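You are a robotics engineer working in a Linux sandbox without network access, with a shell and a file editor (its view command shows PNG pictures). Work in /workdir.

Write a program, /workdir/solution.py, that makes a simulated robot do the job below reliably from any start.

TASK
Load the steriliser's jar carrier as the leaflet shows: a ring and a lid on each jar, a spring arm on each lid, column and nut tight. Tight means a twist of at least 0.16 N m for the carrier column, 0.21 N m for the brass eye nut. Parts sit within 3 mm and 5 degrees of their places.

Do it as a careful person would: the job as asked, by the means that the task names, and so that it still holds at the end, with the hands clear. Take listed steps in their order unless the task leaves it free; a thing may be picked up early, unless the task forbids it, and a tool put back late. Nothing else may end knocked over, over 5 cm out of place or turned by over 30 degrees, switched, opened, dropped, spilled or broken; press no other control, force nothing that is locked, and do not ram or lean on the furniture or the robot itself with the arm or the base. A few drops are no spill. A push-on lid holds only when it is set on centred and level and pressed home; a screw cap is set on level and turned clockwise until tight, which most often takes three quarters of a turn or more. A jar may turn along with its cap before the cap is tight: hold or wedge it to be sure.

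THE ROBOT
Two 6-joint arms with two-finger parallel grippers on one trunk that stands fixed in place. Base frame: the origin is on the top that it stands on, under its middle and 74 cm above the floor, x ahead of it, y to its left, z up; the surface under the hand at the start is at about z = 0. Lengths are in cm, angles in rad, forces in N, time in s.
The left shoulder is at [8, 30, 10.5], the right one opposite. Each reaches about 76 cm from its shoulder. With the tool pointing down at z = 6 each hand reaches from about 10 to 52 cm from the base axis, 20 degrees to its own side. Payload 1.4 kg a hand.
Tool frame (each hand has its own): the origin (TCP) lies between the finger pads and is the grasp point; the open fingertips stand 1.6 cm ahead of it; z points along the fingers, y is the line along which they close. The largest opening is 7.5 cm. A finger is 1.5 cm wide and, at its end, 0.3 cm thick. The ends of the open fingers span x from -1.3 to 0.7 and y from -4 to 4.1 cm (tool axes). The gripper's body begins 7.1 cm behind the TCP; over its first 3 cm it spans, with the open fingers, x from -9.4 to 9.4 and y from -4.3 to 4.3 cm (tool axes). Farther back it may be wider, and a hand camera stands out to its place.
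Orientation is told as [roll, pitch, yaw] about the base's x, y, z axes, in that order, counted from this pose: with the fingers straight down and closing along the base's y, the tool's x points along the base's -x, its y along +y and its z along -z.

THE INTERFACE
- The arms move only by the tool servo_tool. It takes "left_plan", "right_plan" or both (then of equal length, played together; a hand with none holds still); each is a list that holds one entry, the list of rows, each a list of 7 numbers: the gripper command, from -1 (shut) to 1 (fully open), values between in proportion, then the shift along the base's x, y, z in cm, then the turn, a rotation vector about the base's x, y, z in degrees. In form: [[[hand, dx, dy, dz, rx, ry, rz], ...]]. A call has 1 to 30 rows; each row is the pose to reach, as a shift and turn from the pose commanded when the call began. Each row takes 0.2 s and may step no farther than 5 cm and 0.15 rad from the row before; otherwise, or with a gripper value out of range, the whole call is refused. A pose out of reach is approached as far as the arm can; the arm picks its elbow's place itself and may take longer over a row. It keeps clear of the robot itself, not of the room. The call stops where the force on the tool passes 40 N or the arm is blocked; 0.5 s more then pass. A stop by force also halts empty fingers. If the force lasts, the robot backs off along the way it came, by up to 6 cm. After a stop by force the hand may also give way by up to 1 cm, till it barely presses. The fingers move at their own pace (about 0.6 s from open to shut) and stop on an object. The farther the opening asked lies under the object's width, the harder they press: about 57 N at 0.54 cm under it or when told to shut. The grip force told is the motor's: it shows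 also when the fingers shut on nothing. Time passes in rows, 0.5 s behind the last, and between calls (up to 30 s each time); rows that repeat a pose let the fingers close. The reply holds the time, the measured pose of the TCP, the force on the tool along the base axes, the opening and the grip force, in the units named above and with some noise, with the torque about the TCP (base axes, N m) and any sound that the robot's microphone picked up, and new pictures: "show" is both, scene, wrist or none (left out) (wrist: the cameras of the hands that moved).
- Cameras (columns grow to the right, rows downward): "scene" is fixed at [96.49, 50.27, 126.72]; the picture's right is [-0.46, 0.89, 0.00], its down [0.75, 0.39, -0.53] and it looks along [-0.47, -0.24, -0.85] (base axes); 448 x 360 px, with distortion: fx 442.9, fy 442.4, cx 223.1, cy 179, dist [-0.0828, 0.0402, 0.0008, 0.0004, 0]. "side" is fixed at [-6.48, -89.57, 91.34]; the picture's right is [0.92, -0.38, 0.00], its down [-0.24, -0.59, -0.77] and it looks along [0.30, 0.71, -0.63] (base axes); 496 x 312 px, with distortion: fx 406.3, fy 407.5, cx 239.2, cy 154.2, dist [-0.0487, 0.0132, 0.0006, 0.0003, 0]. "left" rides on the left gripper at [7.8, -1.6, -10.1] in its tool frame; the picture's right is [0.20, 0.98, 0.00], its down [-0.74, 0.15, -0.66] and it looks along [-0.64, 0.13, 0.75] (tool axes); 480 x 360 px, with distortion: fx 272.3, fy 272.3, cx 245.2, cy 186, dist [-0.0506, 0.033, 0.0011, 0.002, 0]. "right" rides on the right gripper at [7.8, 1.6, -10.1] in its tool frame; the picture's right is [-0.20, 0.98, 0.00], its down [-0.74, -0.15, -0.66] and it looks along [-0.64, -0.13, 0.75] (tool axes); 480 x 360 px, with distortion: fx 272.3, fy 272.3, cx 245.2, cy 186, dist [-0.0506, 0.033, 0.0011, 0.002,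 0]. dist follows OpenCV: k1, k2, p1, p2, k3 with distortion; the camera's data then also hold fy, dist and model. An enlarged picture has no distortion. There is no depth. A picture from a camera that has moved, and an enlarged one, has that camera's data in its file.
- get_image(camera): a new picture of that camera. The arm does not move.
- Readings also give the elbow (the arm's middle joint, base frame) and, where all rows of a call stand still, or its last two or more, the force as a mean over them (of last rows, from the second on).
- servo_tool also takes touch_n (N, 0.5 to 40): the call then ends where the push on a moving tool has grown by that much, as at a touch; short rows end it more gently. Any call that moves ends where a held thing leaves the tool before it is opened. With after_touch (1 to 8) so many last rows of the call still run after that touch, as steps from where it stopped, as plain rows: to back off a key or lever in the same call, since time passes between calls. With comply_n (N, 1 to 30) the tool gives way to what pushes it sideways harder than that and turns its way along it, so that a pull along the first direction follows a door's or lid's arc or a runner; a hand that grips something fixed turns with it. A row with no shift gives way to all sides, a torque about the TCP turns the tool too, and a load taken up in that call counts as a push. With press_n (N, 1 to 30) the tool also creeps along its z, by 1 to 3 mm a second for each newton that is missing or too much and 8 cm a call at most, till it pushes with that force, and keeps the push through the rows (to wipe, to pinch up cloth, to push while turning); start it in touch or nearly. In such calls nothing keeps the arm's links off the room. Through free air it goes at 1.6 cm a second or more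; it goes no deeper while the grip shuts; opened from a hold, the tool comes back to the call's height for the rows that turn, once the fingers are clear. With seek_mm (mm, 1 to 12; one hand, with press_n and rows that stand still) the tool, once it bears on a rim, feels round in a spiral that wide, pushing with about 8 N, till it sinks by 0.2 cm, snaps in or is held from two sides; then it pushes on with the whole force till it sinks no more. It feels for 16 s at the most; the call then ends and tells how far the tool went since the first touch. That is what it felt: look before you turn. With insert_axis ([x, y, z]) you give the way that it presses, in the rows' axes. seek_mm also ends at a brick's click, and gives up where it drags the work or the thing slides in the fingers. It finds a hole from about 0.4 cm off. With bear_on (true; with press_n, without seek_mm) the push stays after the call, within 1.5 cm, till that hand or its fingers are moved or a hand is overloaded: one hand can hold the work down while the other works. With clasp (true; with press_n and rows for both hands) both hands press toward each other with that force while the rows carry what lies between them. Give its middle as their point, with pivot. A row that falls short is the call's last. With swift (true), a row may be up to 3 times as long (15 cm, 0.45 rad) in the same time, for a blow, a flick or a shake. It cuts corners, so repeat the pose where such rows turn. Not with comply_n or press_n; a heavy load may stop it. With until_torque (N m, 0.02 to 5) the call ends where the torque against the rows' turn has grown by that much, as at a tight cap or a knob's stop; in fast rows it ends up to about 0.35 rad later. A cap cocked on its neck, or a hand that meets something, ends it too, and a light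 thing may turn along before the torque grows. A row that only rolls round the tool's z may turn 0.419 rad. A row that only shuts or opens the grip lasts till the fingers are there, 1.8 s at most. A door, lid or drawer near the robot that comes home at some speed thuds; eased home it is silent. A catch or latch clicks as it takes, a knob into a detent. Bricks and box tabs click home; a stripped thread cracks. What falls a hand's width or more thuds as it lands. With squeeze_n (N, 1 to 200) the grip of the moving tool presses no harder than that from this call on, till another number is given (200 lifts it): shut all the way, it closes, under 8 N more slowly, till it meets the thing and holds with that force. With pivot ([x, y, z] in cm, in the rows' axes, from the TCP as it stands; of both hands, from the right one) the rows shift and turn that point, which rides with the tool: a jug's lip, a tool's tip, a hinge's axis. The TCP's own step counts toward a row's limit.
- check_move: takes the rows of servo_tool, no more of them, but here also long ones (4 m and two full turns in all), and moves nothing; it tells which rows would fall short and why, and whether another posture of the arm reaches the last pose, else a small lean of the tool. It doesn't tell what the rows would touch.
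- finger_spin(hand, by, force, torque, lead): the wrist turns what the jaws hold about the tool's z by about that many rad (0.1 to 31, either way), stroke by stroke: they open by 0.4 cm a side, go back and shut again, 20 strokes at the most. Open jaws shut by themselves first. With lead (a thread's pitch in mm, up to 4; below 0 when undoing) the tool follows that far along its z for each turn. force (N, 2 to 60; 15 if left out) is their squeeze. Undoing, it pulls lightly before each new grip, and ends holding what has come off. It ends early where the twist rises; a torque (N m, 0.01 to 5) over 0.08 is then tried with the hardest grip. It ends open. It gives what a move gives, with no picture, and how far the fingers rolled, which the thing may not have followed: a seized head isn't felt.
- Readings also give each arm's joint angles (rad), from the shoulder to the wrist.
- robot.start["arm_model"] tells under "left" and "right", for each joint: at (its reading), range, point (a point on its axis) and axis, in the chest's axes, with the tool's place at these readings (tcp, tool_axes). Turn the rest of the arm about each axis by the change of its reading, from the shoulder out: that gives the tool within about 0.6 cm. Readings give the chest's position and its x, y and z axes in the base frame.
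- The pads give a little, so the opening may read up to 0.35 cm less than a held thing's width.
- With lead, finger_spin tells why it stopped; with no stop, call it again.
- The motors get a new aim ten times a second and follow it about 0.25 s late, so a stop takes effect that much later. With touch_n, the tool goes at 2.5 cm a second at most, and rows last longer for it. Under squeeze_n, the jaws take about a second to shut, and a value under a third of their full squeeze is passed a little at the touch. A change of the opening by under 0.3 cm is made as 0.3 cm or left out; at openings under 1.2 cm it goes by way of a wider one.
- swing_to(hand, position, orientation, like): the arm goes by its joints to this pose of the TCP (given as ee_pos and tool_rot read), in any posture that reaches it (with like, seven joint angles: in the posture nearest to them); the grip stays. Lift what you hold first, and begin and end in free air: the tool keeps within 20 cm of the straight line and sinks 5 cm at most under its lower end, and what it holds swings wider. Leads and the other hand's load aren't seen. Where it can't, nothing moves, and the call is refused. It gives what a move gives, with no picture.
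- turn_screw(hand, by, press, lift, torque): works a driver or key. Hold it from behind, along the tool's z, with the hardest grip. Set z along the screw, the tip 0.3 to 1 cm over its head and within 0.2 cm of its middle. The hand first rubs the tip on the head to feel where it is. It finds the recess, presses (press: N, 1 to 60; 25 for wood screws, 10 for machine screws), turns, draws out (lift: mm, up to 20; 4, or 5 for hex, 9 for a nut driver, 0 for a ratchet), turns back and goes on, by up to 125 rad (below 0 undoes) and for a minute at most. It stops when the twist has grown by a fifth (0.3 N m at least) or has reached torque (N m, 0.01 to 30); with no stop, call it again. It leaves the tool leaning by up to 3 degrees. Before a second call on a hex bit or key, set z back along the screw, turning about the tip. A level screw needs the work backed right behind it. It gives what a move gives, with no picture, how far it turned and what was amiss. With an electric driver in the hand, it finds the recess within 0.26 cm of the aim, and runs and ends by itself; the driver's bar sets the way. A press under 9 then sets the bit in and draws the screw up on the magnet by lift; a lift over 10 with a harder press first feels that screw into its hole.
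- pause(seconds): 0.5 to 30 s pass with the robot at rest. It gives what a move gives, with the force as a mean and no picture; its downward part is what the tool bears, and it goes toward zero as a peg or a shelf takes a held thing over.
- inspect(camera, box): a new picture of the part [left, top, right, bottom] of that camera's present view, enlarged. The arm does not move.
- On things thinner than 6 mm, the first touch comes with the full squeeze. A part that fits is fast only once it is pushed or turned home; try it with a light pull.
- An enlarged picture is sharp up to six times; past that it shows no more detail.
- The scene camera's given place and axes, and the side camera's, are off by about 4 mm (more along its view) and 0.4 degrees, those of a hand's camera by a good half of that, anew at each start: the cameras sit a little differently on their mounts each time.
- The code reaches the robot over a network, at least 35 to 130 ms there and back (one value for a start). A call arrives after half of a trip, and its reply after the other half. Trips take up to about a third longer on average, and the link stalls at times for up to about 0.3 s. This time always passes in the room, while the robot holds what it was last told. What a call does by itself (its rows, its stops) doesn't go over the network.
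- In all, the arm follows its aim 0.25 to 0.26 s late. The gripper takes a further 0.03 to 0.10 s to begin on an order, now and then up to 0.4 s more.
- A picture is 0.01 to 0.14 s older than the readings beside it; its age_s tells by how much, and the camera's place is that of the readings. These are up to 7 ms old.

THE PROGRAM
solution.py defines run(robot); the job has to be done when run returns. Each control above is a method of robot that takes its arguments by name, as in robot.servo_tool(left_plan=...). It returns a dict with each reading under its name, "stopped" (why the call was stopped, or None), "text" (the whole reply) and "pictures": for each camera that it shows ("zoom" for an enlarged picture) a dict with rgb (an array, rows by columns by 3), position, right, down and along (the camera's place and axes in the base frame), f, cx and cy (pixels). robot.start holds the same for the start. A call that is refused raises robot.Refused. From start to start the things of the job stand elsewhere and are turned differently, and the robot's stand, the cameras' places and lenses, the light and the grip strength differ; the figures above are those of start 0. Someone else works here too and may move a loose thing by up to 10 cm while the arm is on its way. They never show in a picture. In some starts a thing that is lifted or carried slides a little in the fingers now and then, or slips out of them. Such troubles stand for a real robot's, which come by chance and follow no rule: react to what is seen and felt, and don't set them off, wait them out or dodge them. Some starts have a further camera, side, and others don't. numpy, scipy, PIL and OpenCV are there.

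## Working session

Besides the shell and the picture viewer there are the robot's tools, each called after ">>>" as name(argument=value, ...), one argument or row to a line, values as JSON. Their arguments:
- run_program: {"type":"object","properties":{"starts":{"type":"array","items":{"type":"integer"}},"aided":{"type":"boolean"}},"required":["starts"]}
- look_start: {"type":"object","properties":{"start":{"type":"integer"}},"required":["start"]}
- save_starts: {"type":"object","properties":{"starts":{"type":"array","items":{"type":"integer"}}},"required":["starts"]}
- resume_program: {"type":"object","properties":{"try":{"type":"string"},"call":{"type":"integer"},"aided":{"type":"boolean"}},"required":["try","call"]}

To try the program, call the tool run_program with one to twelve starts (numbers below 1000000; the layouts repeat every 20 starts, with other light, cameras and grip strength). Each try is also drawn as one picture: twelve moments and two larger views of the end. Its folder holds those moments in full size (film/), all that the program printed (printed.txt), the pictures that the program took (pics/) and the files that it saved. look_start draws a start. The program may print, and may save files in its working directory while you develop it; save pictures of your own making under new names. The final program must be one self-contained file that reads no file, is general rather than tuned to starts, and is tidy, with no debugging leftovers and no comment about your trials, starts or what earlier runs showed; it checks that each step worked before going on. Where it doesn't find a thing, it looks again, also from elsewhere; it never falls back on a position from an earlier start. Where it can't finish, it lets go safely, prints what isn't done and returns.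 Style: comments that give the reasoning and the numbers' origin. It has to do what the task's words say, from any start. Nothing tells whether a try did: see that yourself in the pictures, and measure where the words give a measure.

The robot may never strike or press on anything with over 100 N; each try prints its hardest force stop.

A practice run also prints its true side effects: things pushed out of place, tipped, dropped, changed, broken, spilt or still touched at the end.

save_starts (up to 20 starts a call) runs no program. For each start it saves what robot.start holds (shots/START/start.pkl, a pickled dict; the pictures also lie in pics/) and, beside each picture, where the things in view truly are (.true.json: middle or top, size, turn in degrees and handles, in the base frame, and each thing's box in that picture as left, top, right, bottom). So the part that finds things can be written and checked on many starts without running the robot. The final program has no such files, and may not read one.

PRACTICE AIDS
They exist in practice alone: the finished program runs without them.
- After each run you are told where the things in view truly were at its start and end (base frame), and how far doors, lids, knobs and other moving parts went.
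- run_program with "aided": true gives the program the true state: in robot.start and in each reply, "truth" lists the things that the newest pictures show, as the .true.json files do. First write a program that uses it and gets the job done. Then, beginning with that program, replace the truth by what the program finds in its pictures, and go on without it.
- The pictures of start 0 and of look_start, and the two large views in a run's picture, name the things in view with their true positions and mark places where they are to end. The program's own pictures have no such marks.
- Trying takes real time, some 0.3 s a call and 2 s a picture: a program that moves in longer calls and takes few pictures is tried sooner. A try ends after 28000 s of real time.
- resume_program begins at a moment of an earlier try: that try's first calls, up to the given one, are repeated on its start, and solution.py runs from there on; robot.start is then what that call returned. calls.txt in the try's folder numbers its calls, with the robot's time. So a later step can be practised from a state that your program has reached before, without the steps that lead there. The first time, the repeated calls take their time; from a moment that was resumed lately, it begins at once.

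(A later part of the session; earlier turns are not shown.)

```bash
cd /workdir; cat src/a_geo.py src/b_arm.py
```

```text
import itertools

import cv2
import numpy as np
from scipy.optimize import least_squares
from scipy.sparse.csgraph import dijkstra
from scipy.spatial import cKDTree
from scipy.spatial.transform import Rotation

X, Y, Z = np.eye(3)
DEG = np.pi / 180
DOWN = np.diag([-1.0, 1.0, -1.0])  # the tool's axes at roll = pitch = yaw = 0
inverse = np.linalg.inv


class Failed(Exception):
    """A step could not be done; the text says which."""


class Lost(Failed):
    """A part is not where it was thought to be: it was moved, or it slipped from the fingers."""

    def __init__(self, part):
        super().__init__(f"the {part.name} is not where it was")
        self.part = part


# ---------------------------------------------------------------- geometry

def norm(v):
    return np.linalg.norm(v, axis=-1)


def unit(v):
    return v / np.maximum(norm(v), 1e-12)[..., None]


def cross(a, b):
    return a[..., [1, 2, 0]] * b[..., [2, 0, 1]] - a[..., [2, 0, 1]] * b[..., [1, 2, 0]]


def flat(v):
    return v * [1, 1, 0]


def heading(angle):
    return np.array([np.cos(angle), np.sin(angle), 0.0])


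def bearing(v):
    return np.arctan2(v[1], v[0])


def wrap(angle, period=2 * np.pi):
    return (angle + period / 2) % period - period / 2


def between(a, b):
    return np.arctan2(norm(cross(a, b)), a @ b)


def rot(vector):
    return cv2.Rodrigues(np.asarray(vector, float))[0]


def rotvec(matrix):
    return cv2.Rodrigues(np.ascontiguousarray(matrix[:3, :3]))[0].ravel()


def swing(a, b):
    """The shortest rotation that takes direction a to direction b."""
    return rot(unit(cross(a, b)) * between(a, b))


def frame(position=(0, 0, 0), rotation=np.eye(3)):
    pose = np.eye(4)
    pose[:3, :3], pose[:3, 3] = rotation, position
    return pose


def place(pose, points):
    return np.asarray(points, float) @ pose[:3, :3].T + pose[:3, 3]


def place_all(poses, points):
    poses = np.asarray(poses)
    return points @ poses[:, :3, :3].transpose(0, 2, 1) + poses[:, None, :3, 3]


def shifted(pose, shift):
    return frame(pose[:3, 3] + shift, pose[:3, :3])


def turned(pose, rotation, pivot):
    return frame(pivot - rotation @ pivot, rotation) @ pose


def drawn_back(tools, back, up=0.0):
    """Tool poses moved back along their own z, and upward."""
    tools = np.array(tools)
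    tools[..., :3, 3] += up * Z - back * tools[..., :3, 2]
    return tools


def along(pose, axis, position):
    """The pose with its z swung onto an axis by the shortest way, at a new position."""
    return frame(position, swing(pose[:3, 2], axis) @ pose[:3, :3])


def spins(count):
    return np.array([frame(rotation=rot(Z * 2 * np.pi * i / count)) for i in range(count)])


def nudged(pose, step):
    """The pose after a small shift and turn (6 numbers) in its own axes."""
    return pose @ frame(step[:3], rot(step[3:6]))


def blend(a, b, share):
    turn = rot(rotvec(b[:3, :3] @ a[:3, :3].T) * share)
    return frame(a[:3, 3] + (b[:3, 3] - a[:3, 3]) * share, turn @ a[:3, :3])


def circle(radius, height, count=48):
    angle = (np.arange(count) + 0.5) * 2 * np.pi / count
    return np.c_[radius * np.cos(angle), radius * np.sin(angle), np.full(count, height)]


class View:
    """A picture, freed of lens distortion, with the pose of its camera."""

    def __init__(self, picture):
        self.focal = np.array([picture["f"], picture.get("fy", picture["f"])])
        self.centre = np.array([picture["cx"], picture["cy"]])
        self.rgb = np.ascontiguousarray(picture["rgb"])
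        if "dist" in picture:
            lens = np.diag([*self.focal, 1.0])
            lens[:2, 2] = self.centre
            maps = cv2.initUndistortRectifyMap(lens, np.asarray(picture["dist"], float), None, lens,
                                               self.rgb.shape[1::-1], cv2.CV_32FC1)
            self.rgb = cv2.remap(self.rgb, *maps, cv2.INTER_CUBIC, borderMode=cv2.BORDER_REPLICATE)
        axes = np.c_[picture["right"], picture["down"], picture["along"]]
        self.pose = frame(picture["position"], Rotation.from_matrix(axes).as_matrix())
        self.size = np.array(self.rgb.shape[1::-1])
        self.free = np.ones(self.rgb.shape[:2], np.uint8)  # 0 where the hand hides the room
        self.slopes = {}

    def pixels(self, points, pose=None):
        local = place(inverse(self.pose if pose is None else pose), points)
        return local[..., :2] / np.maximum(local[..., 2:], 0.1) * self.focal + self.centre

    def rays(self, pixels, pose=None):
        local = (np.asarray(pixels, float) - self.centre) / self.focal
        local = np.concatenate([local, np.ones_like(local[..., :1])], -1)
        return local @ (self.pose if pose is None else pose)[:3, :3].T

    def at_height(self, pixels, height, pose=None):
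        rays, eye = self.rays(pixels, pose), (self.pose if pose is None else pose)[:3, 3]
        return eye + rays * ((height - eye[2]) / np.minimum(rays[..., 2:], -1e-3))

    def sample(self, image, pixels, mode=cv2.INTER_LINEAR):
        grid = np.asarray(pixels, np.float32)
        values = cv2.remap(image, grid.reshape(-1, grid.shape[-2], 2), None, mode)
        return values.reshape(grid.shape[:-1] + image.shape[2:])

    def hide(self, corners):
        cv2.fillConvexPoly(self.free, cv2.convexHull(self.pixels(corners).round().astype(np.int32)), 0)

    def sees(self, pixels):
        return self.sample(self.free, pixels, cv2.INTER_NEAREST) > 0

    def from_above(self, middle, half, step):
        """The level square round a point as seen from above: colours, what of it shows, points."""
        side = np.arange(-half, half + step / 2, step)
        points = np.stack(np.broadcast_arrays(middle[0] + side[None], middle[1] + side[:, None], middle[2]), -1)
        pixels = self.pixels(points)
        return self.sample(self.rgb, pixels), self.sees(pixels), points


# ---------------------------------------------------------------- the arms

OPENING = 7.5
EMPTY = 0.25  # under this opening the fingers hold nothing: the thinnest part is 0.7, and the pads give 0.35
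JOINTS = [0, 1, 3, 4, 5, 6]  # the third of the seven readings belongs to no joint
WRIST = np.array([-4.4, 0, -16.7])  # where the last two axes cross, in the tool's axes, by the arm's model
# How far (rad) a joint stays behind its aim through friction, measured by stepping each one.
FRICTION = np.array([11, 16, 17, 20, 21, 15]) / 1000
SCATTER = 0.0025  # by this much it changes from one move to the next
STIFFNESS = np.array([80, 80, 80, 10, 10, 10]) * 100  # N cm per rad, from the joints' lag against a push
# What the readings don't know of: the joints' zeros, how far the middle four sag for each cm of
# the hand's lever, a tilt of the foot, a shift of the wrist and one of the foot. The usual values
# and their spread come from calibrating on many pictures of the plate.
USUAL_ERRORS = np.r_[0, 0.01, [0] * 4, 0, 5e-5, 7e-4, 8e-4, 0, -0.01, [0] * 6]
ERROR_SPREAD = np.r_[0.02, 0.015, 0.02, [0.04] * 3, 5e-5, 1.5e-4, 3e-4, 3e-4, 0.012, 0.012, [0.08] * 3, 0.7, 0.7, 0.25]
# Corners of one finger in the tool's axes, y counted from its inner face, measured in pictures
# that one hand took of the other: a straight edge on the camera's side, a wide fin on the other.
FINGER = np.array([[0.7, -0.05, 1.6], [0.7, 0.4, 1.6], [-0.8, -0.05, 1.6], [-0.8, 0.4, 1.6], [0.7, 2.5, -5.2],
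                   [0.7, 2.5, -7.5], [0.7, 0.0, -7.5], [-9.5, -0.05, -5.7], [-9.5, 2.5, -7.5]])
# The hand behind the fingers as balls (x, y, z, radius) in the tool's axes: its body, the camera
# of either hand with its bracket, and the wrist's motors.
HAND = np.array([[x, y, -8.2, 1.6] for x in (-7.8, -4.4, -0.9) for y in (-2.8, 0, 2.8)]
                + [[7.8, -1.6, -10.3, 1.9], [7.8, 1.6, -10.3, 1.9], [3.5, 0, -11, 1.8]]
                + [[-4.4, 0, -12, 3.3], [-4.4, 0, -16.7, 3.8], [-8.4, 0, -16.7, 3.8]])
# One finger likewise, y counted from its inner face, in rows from the tip to the root of the fin.
FINGER_BALLS = np.array([[x, radius, z, radius] for z, fin, radius, count in
                         ((1.4, -0.5, 0.2, 2), (0.5, -1.2, 0.3, 3), (-0.6, -2.0, 0.4, 3), (-2.0, -3.0, 0.55, 4),
                          (-3.6, -4.3, 0.8, 4), (-5.2, -6.4, 1.05, 4), (-6.8, -8.4, 1.25, 4))
                         for x in np.linspace(fin, 0.7 - radius, count)])


def hand_balls(width):
    one = FINGER_BALLS + [0, min(width, OPENING) / 2, 0, 0]
    return np.r_[HAND, one, one * [1, -1, 1, 1]]


class Arm:
    """One arm: its kinematics, corrected by calibration, and moves that allow for joint friction."""

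    def __init__(self, robot, side):
        self.robot, self.side = robot, side
        model, chest = robot.start["arm_model"][side], np.array(robot.start["chest position"])
        self.zero = np.array(model["at"])[JOINTS]
        self.limits = np.array(model["range"])[JOINTS].T
        self.points = np.array(model["point"])[JOINTS] + chest
        self.axes = unit(np.array(model["axis"])[JOINTS])
        self.tool = frame(model["tcp"] + chest, Rotation.from_matrix(np.transpose(model["tool_axes"])).as_matrix())
        self.foot = flat(self.points[0])
        self.errors = USUAL_ERRORS
        self.mount = np.eye(4)  # where the camera truly sits, seen from where it is said to sit
        self.grey = np.zeros(3)  # the hues with which it shows the plate's bare steel
        self.grip = 1.0
        self.held, self.hold = None, None  # the part in the fingers, and its pose in the tool's axes
        self.q = self.zero
        self.read(robot.start)
        self.slack, self.way = FRICTION.copy(), np.zeros(6)  # each joint's friction, and how it last turned
        self.spread = np.tile(np.diag([0.0, 0.003 ** 2]), (6, 1, 1))
        self.forget_aim()
        self.lens = self.mounted(View(robot.start["pictures"][side]))
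        self.eye = self.lens.on_tool

    # -- kinematics

    def chain(self, q):
        """The tool's pose as the motors read it, with a point and the direction of each joint's axis."""
        rotation, origin, points, axes = np.eye(3), np.zeros(3), np.empty((6, 3)), np.empty((6, 3))
        for i in range(6):
            points[i], axes[i] = rotation @ self.points[i] + origin, rotation @ self.axes[i]
            rotation = rotation @ rot(self.axes[i] * (q[i] - self.zero[i]))
            origin = points[i] - rotation @ self.points[i]
        return frame(origin, rotation) @ self.tool, points, axes

    def true_chain(self, q, errors=None):
        errors = self.errors if errors is None else errors
        pose, points, axes = self.chain(q + errors[:6])
        sweeps = cross(axes, pose[:3, 3] - points)
        sag = np.r_[0, errors[6:10], 0] * cross(axes, points - place(pose, -10 * Z))[:, 2]
        tilt = np.r_[errors[10:12], 0]
        wrist = np.c_[axes[4], cross(axes[5], axes[4]), axes[5]]
        shift = sag @ sweeps + cross(tilt, pose[:3, 3] - self.foot) + wrist @ errors[12:15] + errors[15:]
        return frame(pose[:3, 3] + shift, rot(sag @ axes + tilt) @ pose[:3, :3]), points, axes

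    @property
    def pose(self):
        return self.true_chain(self.q)[0]

    @property
    def tip(self):
        return self.pose[:3, 3]

    @property
    def balls(self):
        """The hand with what it holds."""
        load = place(self.hold, self.held.hull) if self.held else np.empty((0, 3))
        return np.r_[hand_balls(self.width), np.c_[load, np.full(len(load), 0.2)]]

    def solve(self, goal, seed=None, chain=None, margin=0.035):
        """Joint angles for a pose, kept a friction band off the joints' ends; None if out of reach."""
        chain, q = chain or self.true_chain, self.q if seed is None else seed
        last = np.inf
        for step in range(40):
            pose, points, axes = chain(q)
            miss = np.r_[goal[:3, 3] - pose[:3, 3], 20 * rotvec(goal[:3, :3] @ pose[:3, :3].T)]
            if norm(miss) < 0.003 and (step or np.all(np.abs(q - self.limits.mean(0))
                                                      < np.ptp(self.limits, axis=0) / 2 - margin)):
                return q
            if step > 5 and norm(miss) > 0.98 * last:
                break
            last = norm(miss)
            jacobian = np.r_[cross(axes, pose[:3, 3] - points).T, 20 * axes.T]
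            change = np.linalg.solve(jacobian.T @ jacobian + 0.05 * np.eye(6), jacobian.T @ miss)
            q = np.clip(q + change / max(1, np.abs(change).max() / 0.6),
                        self.limits[0] + margin, self.limits[1] - margin)
        return None

    def postures(self, tools):
        """Joint angles for many poses at once, with the elbow up; in closed form, so good to a degree or two."""
        square = np.array([0, 0, 1, 1, 1, 0]) * np.pi / 2  # here every joint's axis lies along one of the base's
        pose, points, axes = self.chain(square)
        in_plane = lambda point: point[0] - self.foot[0] + 1j * point[2]
        shoulder, elbow, forearm, crossing = map(in_plane, (*points[1:4], place(pose, WRIST)))
        upper, lower = elbow - shoulder, forearm - elbow
        wrists = tools[:, :3, :3] @ WRIST + tools[:, :3, 3] - self.foot
        direction = bearing(wrists.T)
        turn = Rotation.from_rotvec(np.outer(-direction, Z)).as_matrix() @ tools[:, :3, :3] @ pose[:3, :3].T
        pitch = np.arctan2(turn[:, 0, 2], turn[:, 2, 2])
        span = norm(wrists[:, :2]) + 1j * wrists[:, 2] + (forearm - crossing) * np.exp(-1j * pitch) - shoulder
        cosine = (np.abs(span) ** 2 - abs(upper) ** 2 - abs(lower) ** 2) / (2 * abs(upper) * abs(lower))
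        bend = np.angle(lower / upper) + np.arccos(np.clip(cosine, -1, 1))
        lift = np.angle((upper + lower * np.exp(-1j * bend)) / span)
        turns = np.c_[direction, lift, bend, pitch - lift - bend,
                      -np.arcsin(np.clip(turn[:, 1, 2], -1, 1)), np.arctan2(turn[:, 1, 0], turn[:, 1, 1])]
        return square - self.errors[:6] + turns * np.sum(axes * [Z, Y, Y, Y, X, Z], 1).round()

    def leeway(self, tools):
        """For each pose, how far (rad) the joints stay from their ends; the elbow is to stay bent by 0.25."""
        q = self.postures(tools)
        return np.minimum(q - self.limits[0] - [0, 0, 0.25, 0, 0, 0], self.limits[1] - q).min(1)

    def posture(self, goal):
        return self.solve(goal, np.clip(self.postures(goal[None])[0], *self.limits))

    def leaning(self, position, lean=0.0, roll=0.0):
        """The tool at a position, leaning away from the shoulder and rolled about its own axis."""
        outward = rot(Z * bearing(position - self.foot))
        return frame(position, outward @ rot(-Y * lean) @ rot(Z * roll) @ DOWN)

    # -- readings

    def read(self, reply):
        reading = lambda name: np.array(reply[f"{self.side}_{name}"])
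        self.told = frame(reading("ee_pos"), Rotation.from_euler("xyz", reading("tool_rot")).as_matrix() @ DOWN)
        angles = reading("joint angles")[JOINTS]
        exact = self.solve(self.told, angles, self.chain, -0.1)  # the pose is told more finely than the angles
        self.q = angles if exact is None else exact
        self.width, self.force = float(reading("width")), reading("wrist_force")
        self.torque = reading("ft_torque")
        self.reply = reply
        return reply

    def forget_aim(self):
        """After a call that steers by itself, the aim is only known to lie near the joints."""
        self.aim = self.q.copy()
        self.spread[:, 0, :], self.spread[:, :, 0] = 0, 0
        self.spread[:, 0, 0] = FRICTION ** 2

    def learn_friction(self, before, last_aim, way):
        """Kalman update of the middle and the half width of each joint's friction band."""
        drift = 0.001 + 0.01 * min(np.abs(self.q - before).max(), 0.4)
        for j in range(6):
            miss = last_aim[j] - self.slack[j] * way[j] - self.q[j]
            # A miss beyond the friction's own scatter comes from a load, which shifts the whole band.
            self.spread[j] += np.diag([drift ** 2 + max(miss ** 2 - (2 * SCATTER) ** 2, 0), (0.4 * drift) ** 2])
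            moved = (self.q[j] - before[j]) * way[j] > 0.002
            if abs(way[j]) == 1 and (moved or miss * way[j] > 0):
                row = np.array([1.0, way[j]])
                gain = self.spread[j] @ row / (row @ self.spread[j] @ row + SCATTER ** 2)
                self.aim[j] -= gain[0] * miss
                self.slack[j] = np.clip(self.slack[j] + gain[1] * miss, 0.5 * FRICTION[j], 1.6 * FRICTION[j])
                self.spread[j] -= np.outer(gain, row @ self.spread[j])
        self.aim = np.clip(self.aim, self.q - self.slack, self.q + self.slack)

    # -- moves

    def send(self, aims, **options):
        """Command these joint aims, one a row, with rows put between where a step would be too long."""
        poses, last = [], self.aim
        for aim in aims:
            aim = np.clip(aim, self.limits[0] + 0.004, self.limits[1] - 0.004)
            a, b = self.chain(last)[0], self.chain(aim)[0]
            count = int(max(norm(b[:3, 3] - a[:3, 3]) / 4.5, norm(rotvec(b @ inverse(a))) / 0.135)) + 1
            poses += [last + (aim - last) * (i + 1) / count for i in range(count)]
            last = aim
        for batch in np.array_split(np.array(poses), (len(poses) + 29) // 30):
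            start = self.chain(self.aim)[0]
            rows = [[self.grip, *(pose[:3, 3] - start[:3, 3]), *rotvec(pose @ inverse(start)) / DEG]
                    for pose in (self.chain(aim)[0] for aim in batch)]
            self.read(self.robot.servo_tool(**{self.side + "_plan": [np.array(rows).tolist()]}, **options))
            self.aim = batch[-1].copy()
            if self.reply["stopped"]:
                self.forget_aim()
            if self.held and ("left the tool" in str(self.reply["stopped"]) or self.width < EMPTY):
                raise Lost(self.let_go())
            if self.reply["stopped"]:
                return False
        return True

    def bias(self, q, push=0.0):
        """How far the aims must lead the joints to bear the held part and to push it down (N) as well."""
        pose, points, axes = self.chain(q)
        middle = place(pose @ self.hold, Z * self.held.height / 2) if self.held else pose[:3, 3]
        return cross(axes, middle - points)[:, 2] * ((self.held.weight if self.held else 0) - push) / STIFFNESS

    def follow(self, path, free=True, push=(0, 0), **options):
        """Move through these joint angles, each aim leading its joint by the friction band.

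        The last row puts the aim back in the middle of the band, where the joint stays at rest.
        With free=False the tool may be held up by something, so the end says nothing about friction.
        push is the downward force at the start and the end of the way."""
        before, last, way, aims = self.q, self.q, np.zeros(6), []
        for q, force in zip(path, np.linspace(*push, len(path) + 1)[1:]):
            way = np.clip(way + (q - last) / 0.0007, -1, 1)
            bias = self.bias(q, force)
            aims.append(q + bias + self.slack * way)
            last = q
        self.way = np.where(way == 0, self.way, way)
        if not self.send(aims + [aims[-1]] * 2 + [last + bias], **options):
            return False
        if np.abs(self.q - last).max() > 0.12:  # the robot ended the call early
            self.forget_aim()
            return False
        if free:
            self.aim -= bias
            self.learn_friction(before, aims[-1] - bias, way)
            self.aim += bias
        return True

    def straight(self, goals, step=1.5, start=None, seed=None):
        """Joint angles along straight lines through the poses; None if a part is out of reach."""
        path, last = [self.q if seed is None else seed], self.pose if start is None else start
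        for goal in goals:
            length = max(norm(goal[:3, 3] - last[:3, 3]), 20 * norm(rotvec(goal @ inverse(last))))
            count = int(length / step) + 1
            for i in range(count):
                q = self.solve(blend(last, goal, (i + 1) / count), path[-1], margin=0.012)
                if q is None:
                    return None
                path.append(q)
            last = goal
        return path[1:]

    def line(self, *goals, step=1.5, **options):
        path = self.straight(goals, step)
        if path is None:
            raise Failed(f"the {self.side} arm cannot reach along its way")
        return self.follow(path, **options)

    def miss(self, goal, point, twist):
        """The error of a point that rides with the tool, and what each joint does to it.

        Height counts half, a radian of tilt as 4 cm and one about the vertical as `twist` cm."""
        weights = np.array([1, 1, 0.5, 4, 4, twist])
        pose, points, axes = self.true_chain(self.q)
        return (weights * np.r_[place(goal, point) - place(pose, point), rotvec(goal @ inverse(pose))],
                weights[:, None] * np.r_[cross(axes, place(pose, point) - points).T, axes.T])

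    def edge_to(self, goal, point=np.zeros(3), twist=1.0, **options):
        """One small move toward a pose. Each joint that moves adds its scatter, twice that if it
        turns back, so only those move that help."""
        miss, jacobian = self.miss(goal, point, twist)
        choices = []
        for used in itertools.product((0, 1), repeat=6):
            part = jacobian * used
            change = np.linalg.solve(part.T @ part + 0.3 * np.eye(6), part.T @ miss)
            scatter = SCATTER * np.where(change * self.way < 0, 2, 1)
            beyond = np.any(np.abs(self.q + change - self.limits.mean(0)) > np.ptp(self.limits, axis=0) / 2 - 0.01)
            choices.append((np.sum((part @ change - miss) ** 2) + np.sum((part * scatter) ** 2) + beyond, change))
        change = min(choices[1:], key=lambda choice: choice[0])[1]
        steps = int(np.abs(change).max() / 0.02) + 1
        return self.follow([self.q + change * (i + 1) / steps for i in range(steps)], **options)

    def settle(self, goal, point=np.zeros(3), twist=1.0, within=0.1, tries=4, **options):
        for _ in range(tries):
            if norm(self.miss(goal, point, twist)[0]) > within:
                self.edge_to(goal, point, twist, **options)

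    def let_go(self):
        """Count the held part as standing where the hand now has it."""
        part, self.held = self.held, None
        part.pose = self.pose @ self.hold
        return part

    def open_to(self, width, rows=1, **options):
        self.grip = float(np.clip(2 * width / OPENING - 1, -1, 1))
        self.send([self.aim] * rows, **options)

    # -- the hand's camera

    def camera(self, tool):
        return tool @ self.eye @ self.mount

    def look(self, points=None):
        """The hand camera's view, at its calibrated pose; enlarged round the points, if any are given."""
        if points is None:
            picture = self.robot.get_image(camera=self.side)["pictures"][self.side]
        else:
            pixels = self.lens.pixels(points, self.camera(self.pose))
            low, high = pixels.min(0), pixels.max(0)
            size = self.lens.size * np.clip(np.max((high - low) / self.lens.size), 1 / 6, 1)
            corner = np.clip((low + high - size) / 2, 0, self.lens.size - size)
            box = [int(round(v)) for v in (*corner, *(corner + size))]
            picture = self.robot.inspect(camera=self.side, box=box)["pictures"]["zoom"]
        return self.mounted(View(picture))

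    def mounted(self, view):
        """Put a view just taken at its calibrated pose, and mark what the hand hides in it."""
        view.q, view.on_tool, view.grey = self.q, inverse(self.told) @ view.pose, self.grey
        view.pose = self.pose @ view.on_tool @ self.mount
        body = np.array(list(itertools.product((0.7, -3), (-7, 7), (-6.5, -8.5))))
        fingers = [(FINGER + [0, self.width / 2, 0]) * [1, side, 1] for side in (1, -1)]
        for corners in (body, *fingers):
            view.hide(place(self.pose, corners))
        return view

    def sharpness(self, tool, points):
        """The pixels per cm with which the open hand's camera would show level ground at these points."""
        camera = self.camera(tool)
        sight = camera[:3, 3] - points
        shown = self.lens.sees(self.lens.pixels(points, camera)) & (sight @ camera[:3, 2] < 0)
        return shown * self.lens.focal[0] / norm(sight) * np.sqrt(np.maximum(unit(sight)[:, 2], 0))
```

```bash
cd /workdir; cat src/e_parts.py src/f_fit.py
```

```text
# ---------------------------------------------------------------- the parts

def edges(points, tangents, first, second, crease):
    """Samples of a shape's edges: point, tangent, the normals of the two faces, and whether it
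    shows anywhere (a crease) or only on the outline."""
    columns = np.broadcast_arrays(*(np.asarray(a, float) for a in (points, tangents, first, second)))
    table = np.concatenate(columns, -1).reshape(-1, 12)
    return np.c_[table, np.full(len(table), crease)]


def rim(radius, height, first, second, crease=False, count=48):
    """A round edge between two faces, whose normals are given as (outward, upward)."""
    out = circle(1, 0, count)
    return edges(out * radius + Z * height, cross(Z, out),
                 out * first[0] + Z * first[1], out * second[0] + Z * second[1], crease)


def wall(radius, low, high, rows, sides=48, crease=False):
    """The upright edges of a prism; with many sides, the outline of a cylinder."""
    out = circle(1, 0, sides)
    heights = np.linspace(low, high, 2 * rows + 1)[1::2, None, None]
    half = rot(Z * np.pi / sides)
    return edges(out * radius + Z * heights, Z, out @ half, out @ half.T, crease)


def bar(start, end, first, second, count, crease=False):
    start, end = np.array(start, float), np.array(end, float)
    return edges(np.linspace(start, end, 2 * count + 1)[1::2], unit(end - start), first, second, crease)


def moved(table, pose):
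    vectors = table[:, :12].reshape(-1, 4, 3) @ pose[:3, :3].T
    vectors[:, 0] += pose[:3, 3]
    return np.c_[vectors.reshape(-1, 12), table[:, 12]]


def repeated(table, times):
    return np.concatenate([moved(table, frame(rotation=rot(Z * 2 * np.pi * i / times))) for i in range(times)])


OUT, IN, UP, UNDER = (1, 0), (-1, 0), (0, 1), (0, -1)


class Part:
    """A thing on the table. Its pose has the origin in the middle of its foot and z along its axis.

    The sizes were measured in enlarged pictures."""
    name, radius, height = "", 0.0, 0.0
    weight = 0.0  # N, from how far the wrist sags under it
    tint = (0, 0, 0)  # the mix of log red, green and blue that is higher inside the outline than round it
    outline = details = np.empty((0, 13))
    count, level = 1, 0.0  # how many there are, and how high over the table their colour shows best
    sure = 0.22  # its edges agree at least this well with a picture of it, and half as well with bare ground
    # How it is taken: across this width with this force, the fingertips reaching down to
    # `tips` above its foot, and the pads' middle, `inset` behind the tips, on its axis.
    width = squeeze = tips = inset = 0.0
    spare = 2.2  # how much wider the fingers open
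    clear = 2.0  # drawn back this far, they are not yet beside it
    azimuths = range(0, 360, 15)  # the hand's directions round it, in degrees
    offsets = (0.0,)  # how far the TCP lies beside its axis, along the line of closing
    waists = ()  # where along it it is taken if it lies on its side, the best first
    totter = 0.0  # from this tilt it rights itself when it is stood up: well under its tipping angle
    base = 0.0  # the radius of what it then stands on
    thread = tight = 0.0  # how far over its seat its thread takes hold, and the twist (N m) that is asked for
    twist = 0.7  # how much a radian about its axis counts, in cm

    def __init__(self, pose):
        self.pose = pose

    @property
    def solids(self):
        """Cylinders (radius, from, to) that contain it."""
        return [(self.radius, 0, self.height)]

    @property
    def middle(self):
        return place(self.pose, Z * self.height / 2)

    @property
    def bulk(self):
        """The middle of its main body."""
        return place(self.pose, Z * np.mean(self.solids[0][1:]))

    @property
    def axis(self):
        return self.pose[:3, 2]

    @property
    def hull(self):
        return np.concatenate([circle(radius, height, 12) for radius, *ends in self.solids for height in ends])

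    @property
    def surround(self):
        """Points that frame it with a margin of 1.2 cm."""
        offsets = place(self.pose, self.hull) - self.middle
        return self.middle + offsets + 1.2 * unit(offsets)

    def distance(self, points):
        local, gaps = place(inverse(self.pose), points), []
        for radius, low, high in self.solids:
            beyond = np.stack([norm(local[..., :2]) - radius, np.abs(local[..., 2] - (low + high) / 2) - (high - low) / 2], -1)
            gaps.append(norm(np.maximum(beyond, 0)) + np.minimum(beyond.max(-1), 0))
        return np.min(gaps, 0)

    @staticmethod
    def coloured(red, yellow, light):
        """Whether pixels have its colour, given as log(R / G), log(G / B) and log brightness, against the plate's grey.

        The limits lie halfway to the colours of the table (0.3, 0.35) and of the mats (-0.22, -0.15)."""
        raise NotImplementedError

    @classmethod
    def covers(cls, x, y):
        """Its shape from above."""
        return np.hypot(x, y) < cls.radius - 0.2

    @classmethod
    def attitudes(cls):
        """How it may stand: level, or with one side on the edge of a mat; or it lies."""
        tilts = [(0, 1), (14, 6)] + [(90, 12)] * bool(cls.waists)
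        return [rot(heading(2 * np.pi * i / count) * tilt * DEG) for tilt, count in tilts for i in range(count)]

    @property
    def lies(self):
        return self.axis[2] < 0.7

    @staticmethod
    def tool_at(height, azimuth, lean):
        """The tool leans about the line along which the fingers close, so that they still meet the part squarely."""
        return frame(Z * height, rot(Z * azimuth) @ rot(-Y * lean) @ DOWN)

    def grip(self, azimuth, lean, offset=0.0):
        # A fingertip is 1.4 cm wide, so its corner dips by 0.7 cm times the sine of the lean.
        height = self.tips + self.inset * np.cos(lean) + 0.7 * np.sin(lean)
        return self.tool_at(height, azimuth, lean) @ frame([0, offset, self.inset - 1.6])

    def grips(self):
        """The ways to take it: what speaks against each, and the tool's pose in the part's axes."""
        if not self.lies:
            return [(lean / 25 + (lean / 40) ** 2, self.grip(azimuth * DEG, lean * DEG, offset))
                    for lean in range(0, 51, 10) for azimuth in self.azimuths for offset in self.offsets]
        # The tips reach 0.9 cm past a lying part's axis; less where a finger would meet the table or a mat's edge.
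        down = bearing(-Z @ self.pose[:3, :3])
        return [(abs(roll) / 30 + rank / 2 + 6 * (0.9 - past) ** 2,
                 self.tool_at(waist, down + roll * DEG + np.pi * (lean < 0), lean * DEG) @ frame((past - 1.6) * Z))
                for rank, waist in enumerate(self.waists) for roll in (0, 12, -12, 24, -24) for past in (0.9, 0.6, 0.3)
                for size in (40, 45, 50, 55, 60, 75, 90, 105, 120, 135) for lean in (size, -size)]


class Plate(Part):
    name, radius, height, tint, sure = "carrier base", 10.0, 2.0, (-1, 0, 1), 0.28
    cups = np.array([[4.55, 4.55, PLATE_TOP], [-4.55, 4.55, PLATE_TOP], [-4.55, -4.55, PLATE_TOP], [4.55, -4.55, PLATE_TOP]])
    outline = rim(radius, PLATE_TOP, OUT, UP, True, 96)


class Jar(Part):
    name, radius, height, weight, tint = "jar", 2.7, 7.0, 1.2, (1, -1, 0)
    width, squeeze, tips, inset, waists = 5.4, 25, 3.3, 1.4, (4.6,)
    shoulder, neck, clear = 6.0, 2.0, 3.3
    solids = [(radius, 0, shoulder), (neck, shoulder, height)]
    # The outline is the filling's. From over 60 degrees above, its wall hides behind the mirroring glass.
    outline = np.r_[rim(2.33, 0.5, (0.87, -0.5), UNDER), wall(2.33, 0.5, 4.8, 10), rim(2.33, 4.8, (0.87, -0.5), UP)]
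    details = np.r_[rim(2.7, 0.15, OUT, UNDER), wall(2.7, 0, shoulder, 14), rim(2.7, shoulder, OUT, UP),
                    rim(neck, 7.0, OUT, UP), wall(neck, shoulder, 7.0, 3)]
    count, level = 4, 3.3

    @staticmethod
    def coloured(red, yellow, light):
        return red - yellow > 0.35


class Ring(Part):
    name, radius, height, tint = "ring", 2.8, 0.3, (1.0, 0, -0.7)
    width, squeeze, tips, inset, spare, sure = 0.7, 12, -0.15, 0.5, 1.3, 0.45
    hole = 2.1
    offsets = (2.42, -2.42)  # it is taken by its wall, so that it stays round and level
    outline = np.r_[rim(2.8, 0, OUT, UNDER), rim(2.8, 0.3, OUT, UP), rim(2.1, 0, IN, UNDER), rim(2.1, 0.3, IN, UP)]
    count, level = 4, 1.8

    @staticmethod
    def coloured(red, yellow, light):
        return (red > 0.44) & (yellow > 0.3) & (yellow - red < 0.2)

    @classmethod
    def covers(cls, x, y):
        return np.abs(np.hypot(x, y) - 2.45) < 0.35


class Holder(Part):
    """What a part lies ready on: two bars under a ring, a peg under the spring.

    The fingertips may brush it, so it counts a little lower than it is."""
    radius = 3.6

    def __init__(self, part):
        super().__init__(frame(flat(part.middle)))
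        self.height = min(part.pose[2, 3], part.level) - 0.3


class Lid(Part):
    name, radius, height, weight, tint = "lid", 2.7, 1.3, 0.3, (-1.5, 3, -1.5)
    width, squeeze, tips, inset = 5.4, 15, 0.1, 0.45
    outline = np.r_[rim(2.7, 0, OUT, UNDER), rim(2.7, 1.04, OUT, UP)]
    details = np.r_[rim(2.13, 0.8, OUT, UP, True), rim(2.3, 0, OUT, UNDER), rim(1.31, 1.22, OUT, UP, True, 24)]
    count, level = 4, 1.5

    @staticmethod
    def coloured(red, yellow, light):
        return (yellow - red > 0.16) & (red < 0.08)


class Spring(Part):
    name, radius, height, weight, tint = "spring", 7.45, 1.4, 0.5, (0, -0.4, -0.6)
    width, squeeze, tips, inset, twist = 2.8, 30, 0.45, 0.5, 6.0
    azimuths = [angle for angle in Part.azimuths if 30 <= angle % 90 <= 60]  # the camera looks between two arms
    solids = [(radius, 0, 0.28), (1.4, 0, height)]
    outline = repeated(np.r_[bar((1.9, 0.56, 0.28), (5.4, 0.56, 0.28), Y, Z, 8),
                             bar((1.9, -0.56, 0.28), (5.4, -0.56, 0.28), -Y, Z, 8),
                             bar((1.9, 0.56, 0), (5.4, 0.56, 0), Y, -Z, 8),
                             bar((1.9, -0.56, 0), (5.4, -0.56, 0), -Y, -Z, 8),
                             moved(np.r_[rim(1.07, 0.28, OUT, UP, count=18), rim(1.07, 0, OUT, UNDER, count=18)],
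                                   frame(6.4 * X))], 4)
    details = np.r_[rim(1.4, 1.4, OUT, UP, True, 32), rim(0.44, 1.4, IN, UP, True, 16)]
    level = 1.3

    @staticmethod
    def coloured(red, yellow, light):
        return (np.hypot(red - 0.04, yellow) < 0.14) & (light < -0.4)

    @classmethod
    def covers(cls, x, y):
        return (np.minimum(np.abs(x), np.abs(y)) < 0.7) & (np.hypot(x, y) < cls.radius)

    @classmethod
    def attitudes(cls):
        return [rot(Z * angle * DEG) for angle in range(0, 90, 9)]


class Column(Part):
    name, radius, height, weight = "column", 1.45, 10.6, 2.0
    width, squeeze, tips, inset, spare, waists = 2.85, 35, 4.0, 1.4, 1.7, (5.2, 3.4, 1.4)
    thread, tight, sure, clear = 0.3, 0.16, 0.45, 3.3
    body = 6.6
    solids = [(radius, 0, body), (0.3, body, height)]
    details = np.r_[wall(1.443, 0, body, 14, 6, True),
                    repeated(bar((1.25, -0.72, 0), (1.25, 0.72, 0), X, -Z, 5, True), 6),
                    repeated(bar((1.25, -0.72, body), (1.25, 0.72, body), X, Z, 5, True), 6),
                    wall(0.3, body + 0.8, 10.5, 10), rim(0.3, 10.6, OUT, UP, count=12)]
    level = 1.9

    @staticmethod
    def coloured(red, yellow, light):
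        return (np.hypot(red - 0.02, yellow - 0.02) < 0.12) & (light > -0.7)

    @classmethod
    def covers(cls, x, y):
        return (np.abs(x) < cls.body / 2) & (np.abs(y) < 1.25)

    @classmethod
    def attitudes(cls):
        return [rot(Z * angle * DEG) @ rot(Y * np.pi / 2) @ rot(Z * spin * DEG)
                for angle in range(0, 360, 15) for spin in (0, 30)] + [np.eye(3), rot(Z * 30 * DEG)]


class Stud(Part):
    """The top of the column's stud, which still shows when the carrier is loaded."""
    name, radius, height = "column's stud", 0.3, 1.4
    details = np.r_[wall(radius, 0, height, 10), rim(radius, height, OUT, UP, True, 16)]


class Nut(Part):
    name, radius, height, weight, tint = "eye nut", 1.45, 4.4, 0.8, (0, 1, -1)
    width, squeeze, tips, inset, spare, waists = 2.8, 30, 0.35, 0.8, 1.7, (1.25,)
    base, totter, thread, tight = 0.98, 12 * DEG, 0.3, 0.21
    eye = 3.18
    outline = np.r_[rim(0.98, 0, OUT, UNDER, count=24), rim(1.4, 0.47, OUT, UNDER, count=32), wall(1.4, 0.47, 1.68, 5),
                    rim(1.4, 1.68, OUT, (0.6, 0.8), count=32),
                    moved(np.concatenate([rim(1.02 + 0.2 * np.cos(a), 0.2 * np.sin(a), heading(a - np.pi / 16),
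                                              heading(a + np.pi / 16), count=32) for a in np.arange(16) * np.pi / 8]),
                          frame(eye * Z, rot(X * np.pi / 2)))]
    level = 1.8

    @staticmethod
    def coloured(red, yellow, light):
        return (yellow > 0.55) & (yellow - red > 0.2)

    @classmethod
    def attitudes(cls):
        return ([rot(Z * angle * DEG) @ rot(Y * np.pi / 2) @ rot(Z * spin * DEG)
                 for angle in range(0, 360, 20) for spin in (0, 45, 90, 135)]
                + [rot(Z * angle * DEG) for angle in range(0, 180, 30)])


class Seat:
    """A part's place on the plate: where its foot belongs, and how much higher it rests if it misses."""

    def __init__(self, plate, kind, spot, rim_height, under=None):
        self.plate, self.kind, self.spot, self.rim, self.under = plate, kind, np.array(spot), rim_height, under
        self.part = None
        self.shift = np.zeros(3)  # how far the part under it is from where the plate puts it

    @property
    def pose(self):
        """Level, with x toward a cup."""
        pose = self.plate.pose @ frame(self.spot, rot(Z * np.pi / 4))
        return along(pose, Z, pose[:3, 3] + self.shift)

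    def home(self, pose):
        """The seated pose that is nearest to a part's."""
        return same_way(self.pose, pose) if self.kind is Spring else along(pose, Z, self.pose[:3, 3])

    def off(self, part):
        return part.middle - place(self.pose, Z * (part.height / 2 + part.thread))

    def holds(self, part):
        """Whether a part is down in its seat, which leaves it under 2 mm of play.

        One that has missed lies higher, and aslant or well to the side; the limits allow for the pictures' error."""
        off, turn = self.off(part), rotvec(part.pose @ inverse(self.home(part.pose)))
        return norm(flat(off)) < 0.45 and abs(off[2]) < 0.45 and norm(flat(turn)) < 5 * DEG and abs(turn[2]) < 3.5 * DEG

    def poses(self, grip):
        """The poses in which a part that is held with this grip may be put on."""
        if self.kind is Ring:
            return np.array([self.hooked(grip, direction * DEG) for direction in range(0, 360, 15)])
        return self.pose @ spins(4 if self.kind is Spring else 24)

    def hooked(self, grip, direction, gap=0.3, above=0.2):
        """A ring's pose with its free side dipped round the jar's neck, `gap` off it.

        The inner finger does not fit between ring and neck and has to stay `above` the mouth.
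        At 15 degrees the free side then hangs just over the shoulder."""
        pinch = unit(flat(place(grip, 1.1 * Z)))
        ring = frame(rotation=rot(Z * direction) @ rot(-Y * 15 * DEG) @ rot(-Z * bearing(pinch)))
        free_side = flat(place(ring, -Ring.hole * pinch + Z * Ring.height / 2))
        lowest = place(ring @ grip, list(itertools.product((-0.7, 0.7), (-0.7, 0.7), [1.6])))[:, 2].min()
        return shifted(ring, self.pose[:3, 3] - heading(direction) * (Jar.neck + gap) - free_side
                       + Z * (self.rim + above - lowest))


# ---------------------------------------------------------------- fitting a part's edges to pictures

def showing(table, pose, view):
    """The samples of a shape that show in a view, their pixels, and the outward normals there."""
    table = moved(table, pose)
    sight = view.pose[:3, 3] - table[:, :3]
    first, second = np.sum(table[:, 6:9] * sight, 1) > 0, np.sum(table[:, 9:12] * sight, 1) > 0
    index = np.nonzero((first != second) | (first & second & (table[:, 12] > 0)))[0]
    table, sight = table[index], sight[index]
    pixels = view.pixels(table[:, :3])
    across = cross(table[:, 3:6], sight)
    across *= np.where(np.sum(across * (table[:, 6:9] + table[:, 9:12]), 1) < 0, -1, 1)[:, None]
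    normals = unit((across @ view.pose[:3, :3])[:, :2])
    free = view.sees(pixels) if len(index) else []
    return index[free], table[free, :3], pixels[free], normals[free]


def contrast(view, pixels, normals, blur, tint, tinted):
    """How well the picture has an edge across these places, from 0 to 1; 0.5 for a step of 12 %.

    The tinted ones must have more of the tint inside; for the others any change of colour counts."""
    if blur not in view.slopes:
        level = cv2.GaussianBlur(np.log(view.rgb.astype(np.float32) + 20), (0, 0), blur)
        view.slopes[blur] = [cv2.Sobel(level, cv2.CV_32F, *way, scale=blur / 3.2) for way in ((1, 0), (0, 1))]
    right, down = (view.sample(slope, pixels) for slope in view.slopes[blur])
    across = right * normals[..., :1] + down * normals[..., 1:]
    along = down * normals[..., :1] - right * normals[..., 1:]
    # Shadows and gloss change the brightness but hardly the hue, which therefore counts double.
    change = lambda slope: norm(2 * slope - 1.4 * slope.mean(-1, keepdims=True))
    step = np.where(tinted, -across @ tint - 0.7 * np.abs(along @ tint), change(across) - 0.7 * change(along))
    step = np.maximum(step, 0) * view.sees(pixels)
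    return step / (step + 0.12)


def fit_edges(kind, pose, views, doubt, reaches=(0.6, 0.4, 0.25, 0.15, 0.1, 0.06), anchor=None):
    """Pull a part's pose onto the edges in the views; gives the pose and how well they agree (0 to 1).

    doubt tells how far (cm, rad; the part's own axes, about its middle) it may be from the anchor pose."""
    middle = frame(Z * kind.height / 2)
    anchor = pose if anchor is None else anchor
    for reach in reaches:
        rows, misses, weights, agreement = [], [], [], []
        centred = pose @ middle
        # Details lie close to each other and would be mistaken from afar.
        table = kind.outline if reach > 0.2 and len(kind.outline) else np.r_[kind.outline, kind.details]
        for view in views:
            index, points, pixels, normals = showing(table, pose, view)
            if len(points) < 8:
                continue
            scale = view.focal[0] / norm(centred[:3, 3] - view.pose[:3, 3])  # pixels per cm
            span = max(reach * scale, 2.5)
            offsets = np.linspace(-span, span, 21)
            places = pixels[:, None] + offsets[:, None] * normals[:, None]
            strength = contrast(view, places, normals[:, None], 1.2 if span < 12 else 2.0,
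                                kind.tint, index[:, None] < len(kind.outline))
            peak = np.zeros_like(strength, bool)
            peak[:, 1:-1] = (strength[:, 1:-1] >= strength[:, :-2]) & (strength[:, 1:-1] > strength[:, 2:])
            rated = strength * peak * np.exp(-(offsets / span) ** 2)
            at = np.clip(rated.argmax(1), 1, 19)
            before, top, after = (strength[np.arange(len(at)), at + i] for i in (-1, 0, 1))
            found = offsets[at] + np.clip((after - before) / np.maximum(4 * top - 2 * before - 2 * after, 1e-6),
                                          -0.5, 0.5) * span / 10
            base = view.pixels(points)
            steps = [centred @ nudged(np.eye(4), step) @ inverse(centred) for step in 1e-4 * np.eye(6)]
            rows.append(np.stack([np.sum((view.pixels(place(step, points)) - base) * normals, 1)
                                  for step in steps], 1) / 1e-4 / scale)
            misses.append(found / scale)
            weights.append((top * (rated.max(1) > 0)) ** 2)
            agreement.append(strength[:, 10])
        if not rows:
            return pose, 0.0
        rows, misses, weights = np.concatenate(rows), np.concatenate(misses), np.concatenate(weights)
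        back = inverse(centred) @ anchor @ middle
        back, firmness = np.r_[back[:3, 3], rotvec(back)], 1 / np.square(doubt)
        step, noise = np.zeros(6), 0.02 + 0.4 * reach
        for tolerance in (reach, 0.6 * reach, 0.35 * reach, 0.25 * reach):
            trust = weights / (1 + ((misses - rows @ step) / tolerance) ** 2) ** 2 / noise ** 2
            step = np.linalg.solve((rows.T * trust) @ rows + np.diag(firmness),
                                   (rows.T * trust) @ misses + firmness * back)
        pose = nudged(centred, step) @ inverse(middle)
        # Nothing lies deeper in the table than the calibration's error at arm's length.
        pose = shifted(pose, Z * max(-0.3 - place(pose, table[:, :3])[:, 2].min(), 0))
    return pose, float(np.mean(np.concatenate(agreement)))


def agreement(kind, pose, views, blur=1.2):
    """How well a part's edges, at this pose as it is, agree with the views (0 to 1)."""
    table, strengths = np.r_[kind.outline, kind.details], []
    for view in views:
        index, _, pixels, normals = showing(table, pose, view)
        if len(index) >= 8:
            strengths.append(contrast(view, pixels[:, None], normals[:, None], blur, kind.tint,
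                                      index[:, None] < len(kind.outline)).ravel())
    return float(np.concatenate(strengths).mean()) if strengths else 0.0


def follow_plate(view, guess, reach, load=()):
    """The plate's pose from a calibrated view of what lies within this reach of a guess, however much is on it.

    The holes give it but for whole steps of their grid; its rim settles these, where the load doesn't hide it."""
    guess = along(guess, Z, flat(guess[:3, 3]))
    pixels = find_holes(view, guess[:3, 3], Plate.radius + reach)
    if len(pixels) < 10:
        return None
    for part in load:
        view.hide(place(part.pose, part.hull))
    spots = place(inverse(guess), view.at_height(pixels, PLATE_TOP))[:, :2] @ [1, 1j] / PITCH
    angles = np.arange(-45, 45, 0.25) * DEG
    cells = np.exp(-1j * angles)[:, None] * spots
    cells = np.stack([cells.real, cells.imag], -1)
    phases = np.exp(2j * np.pi * cells).sum(1)
    best = np.argmax(np.abs(phases).sum(1) - 3 * np.abs(angles))
    shift = np.angle(phases[best]) / (2 * np.pi)
    cells = cells[best] - shift
    on_grid = norm(cells - cells.round()) < 0.2
    if on_grid.sum() < 10:
        return None
    pixels, cells, found = pixels[on_grid], cells[on_grid].round(), []
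    for middle in itertools.product(range(-10, 11), repeat=2):
        inside = np.abs(norm(cells - middle) * PITCH - 5.5) < 3.5
        if inside.sum() >= max(10, 0.75 * len(cells)):
            pose = guess @ frame(rotation=rot(Z * angles[best])) @ frame([*(shift + middle) * PITCH, 0])
            # Most likely it has stayed where it was.
            found.append((agreement(Plate, pose, [view], 2.0) - 0.05 * any(middle), pose, middle, inside))
    if not found:
        return None
    _, pose, middle, inside = max(found, key=lambda each: each[0])
    holes = np.c_[(cells - middle) * PITCH, np.full(len(cells), PLATE_TOP)]
    camera, misfit = fit_camera(view, holes[inside], pixels[inside], inverse(pose) @ view.pose, (0.3, 0.005))
    pose = view.pose @ inverse(camera)
    return pose if misfit < 3 and agreement(Plate, pose, [view]) > Plate.sure else None
```

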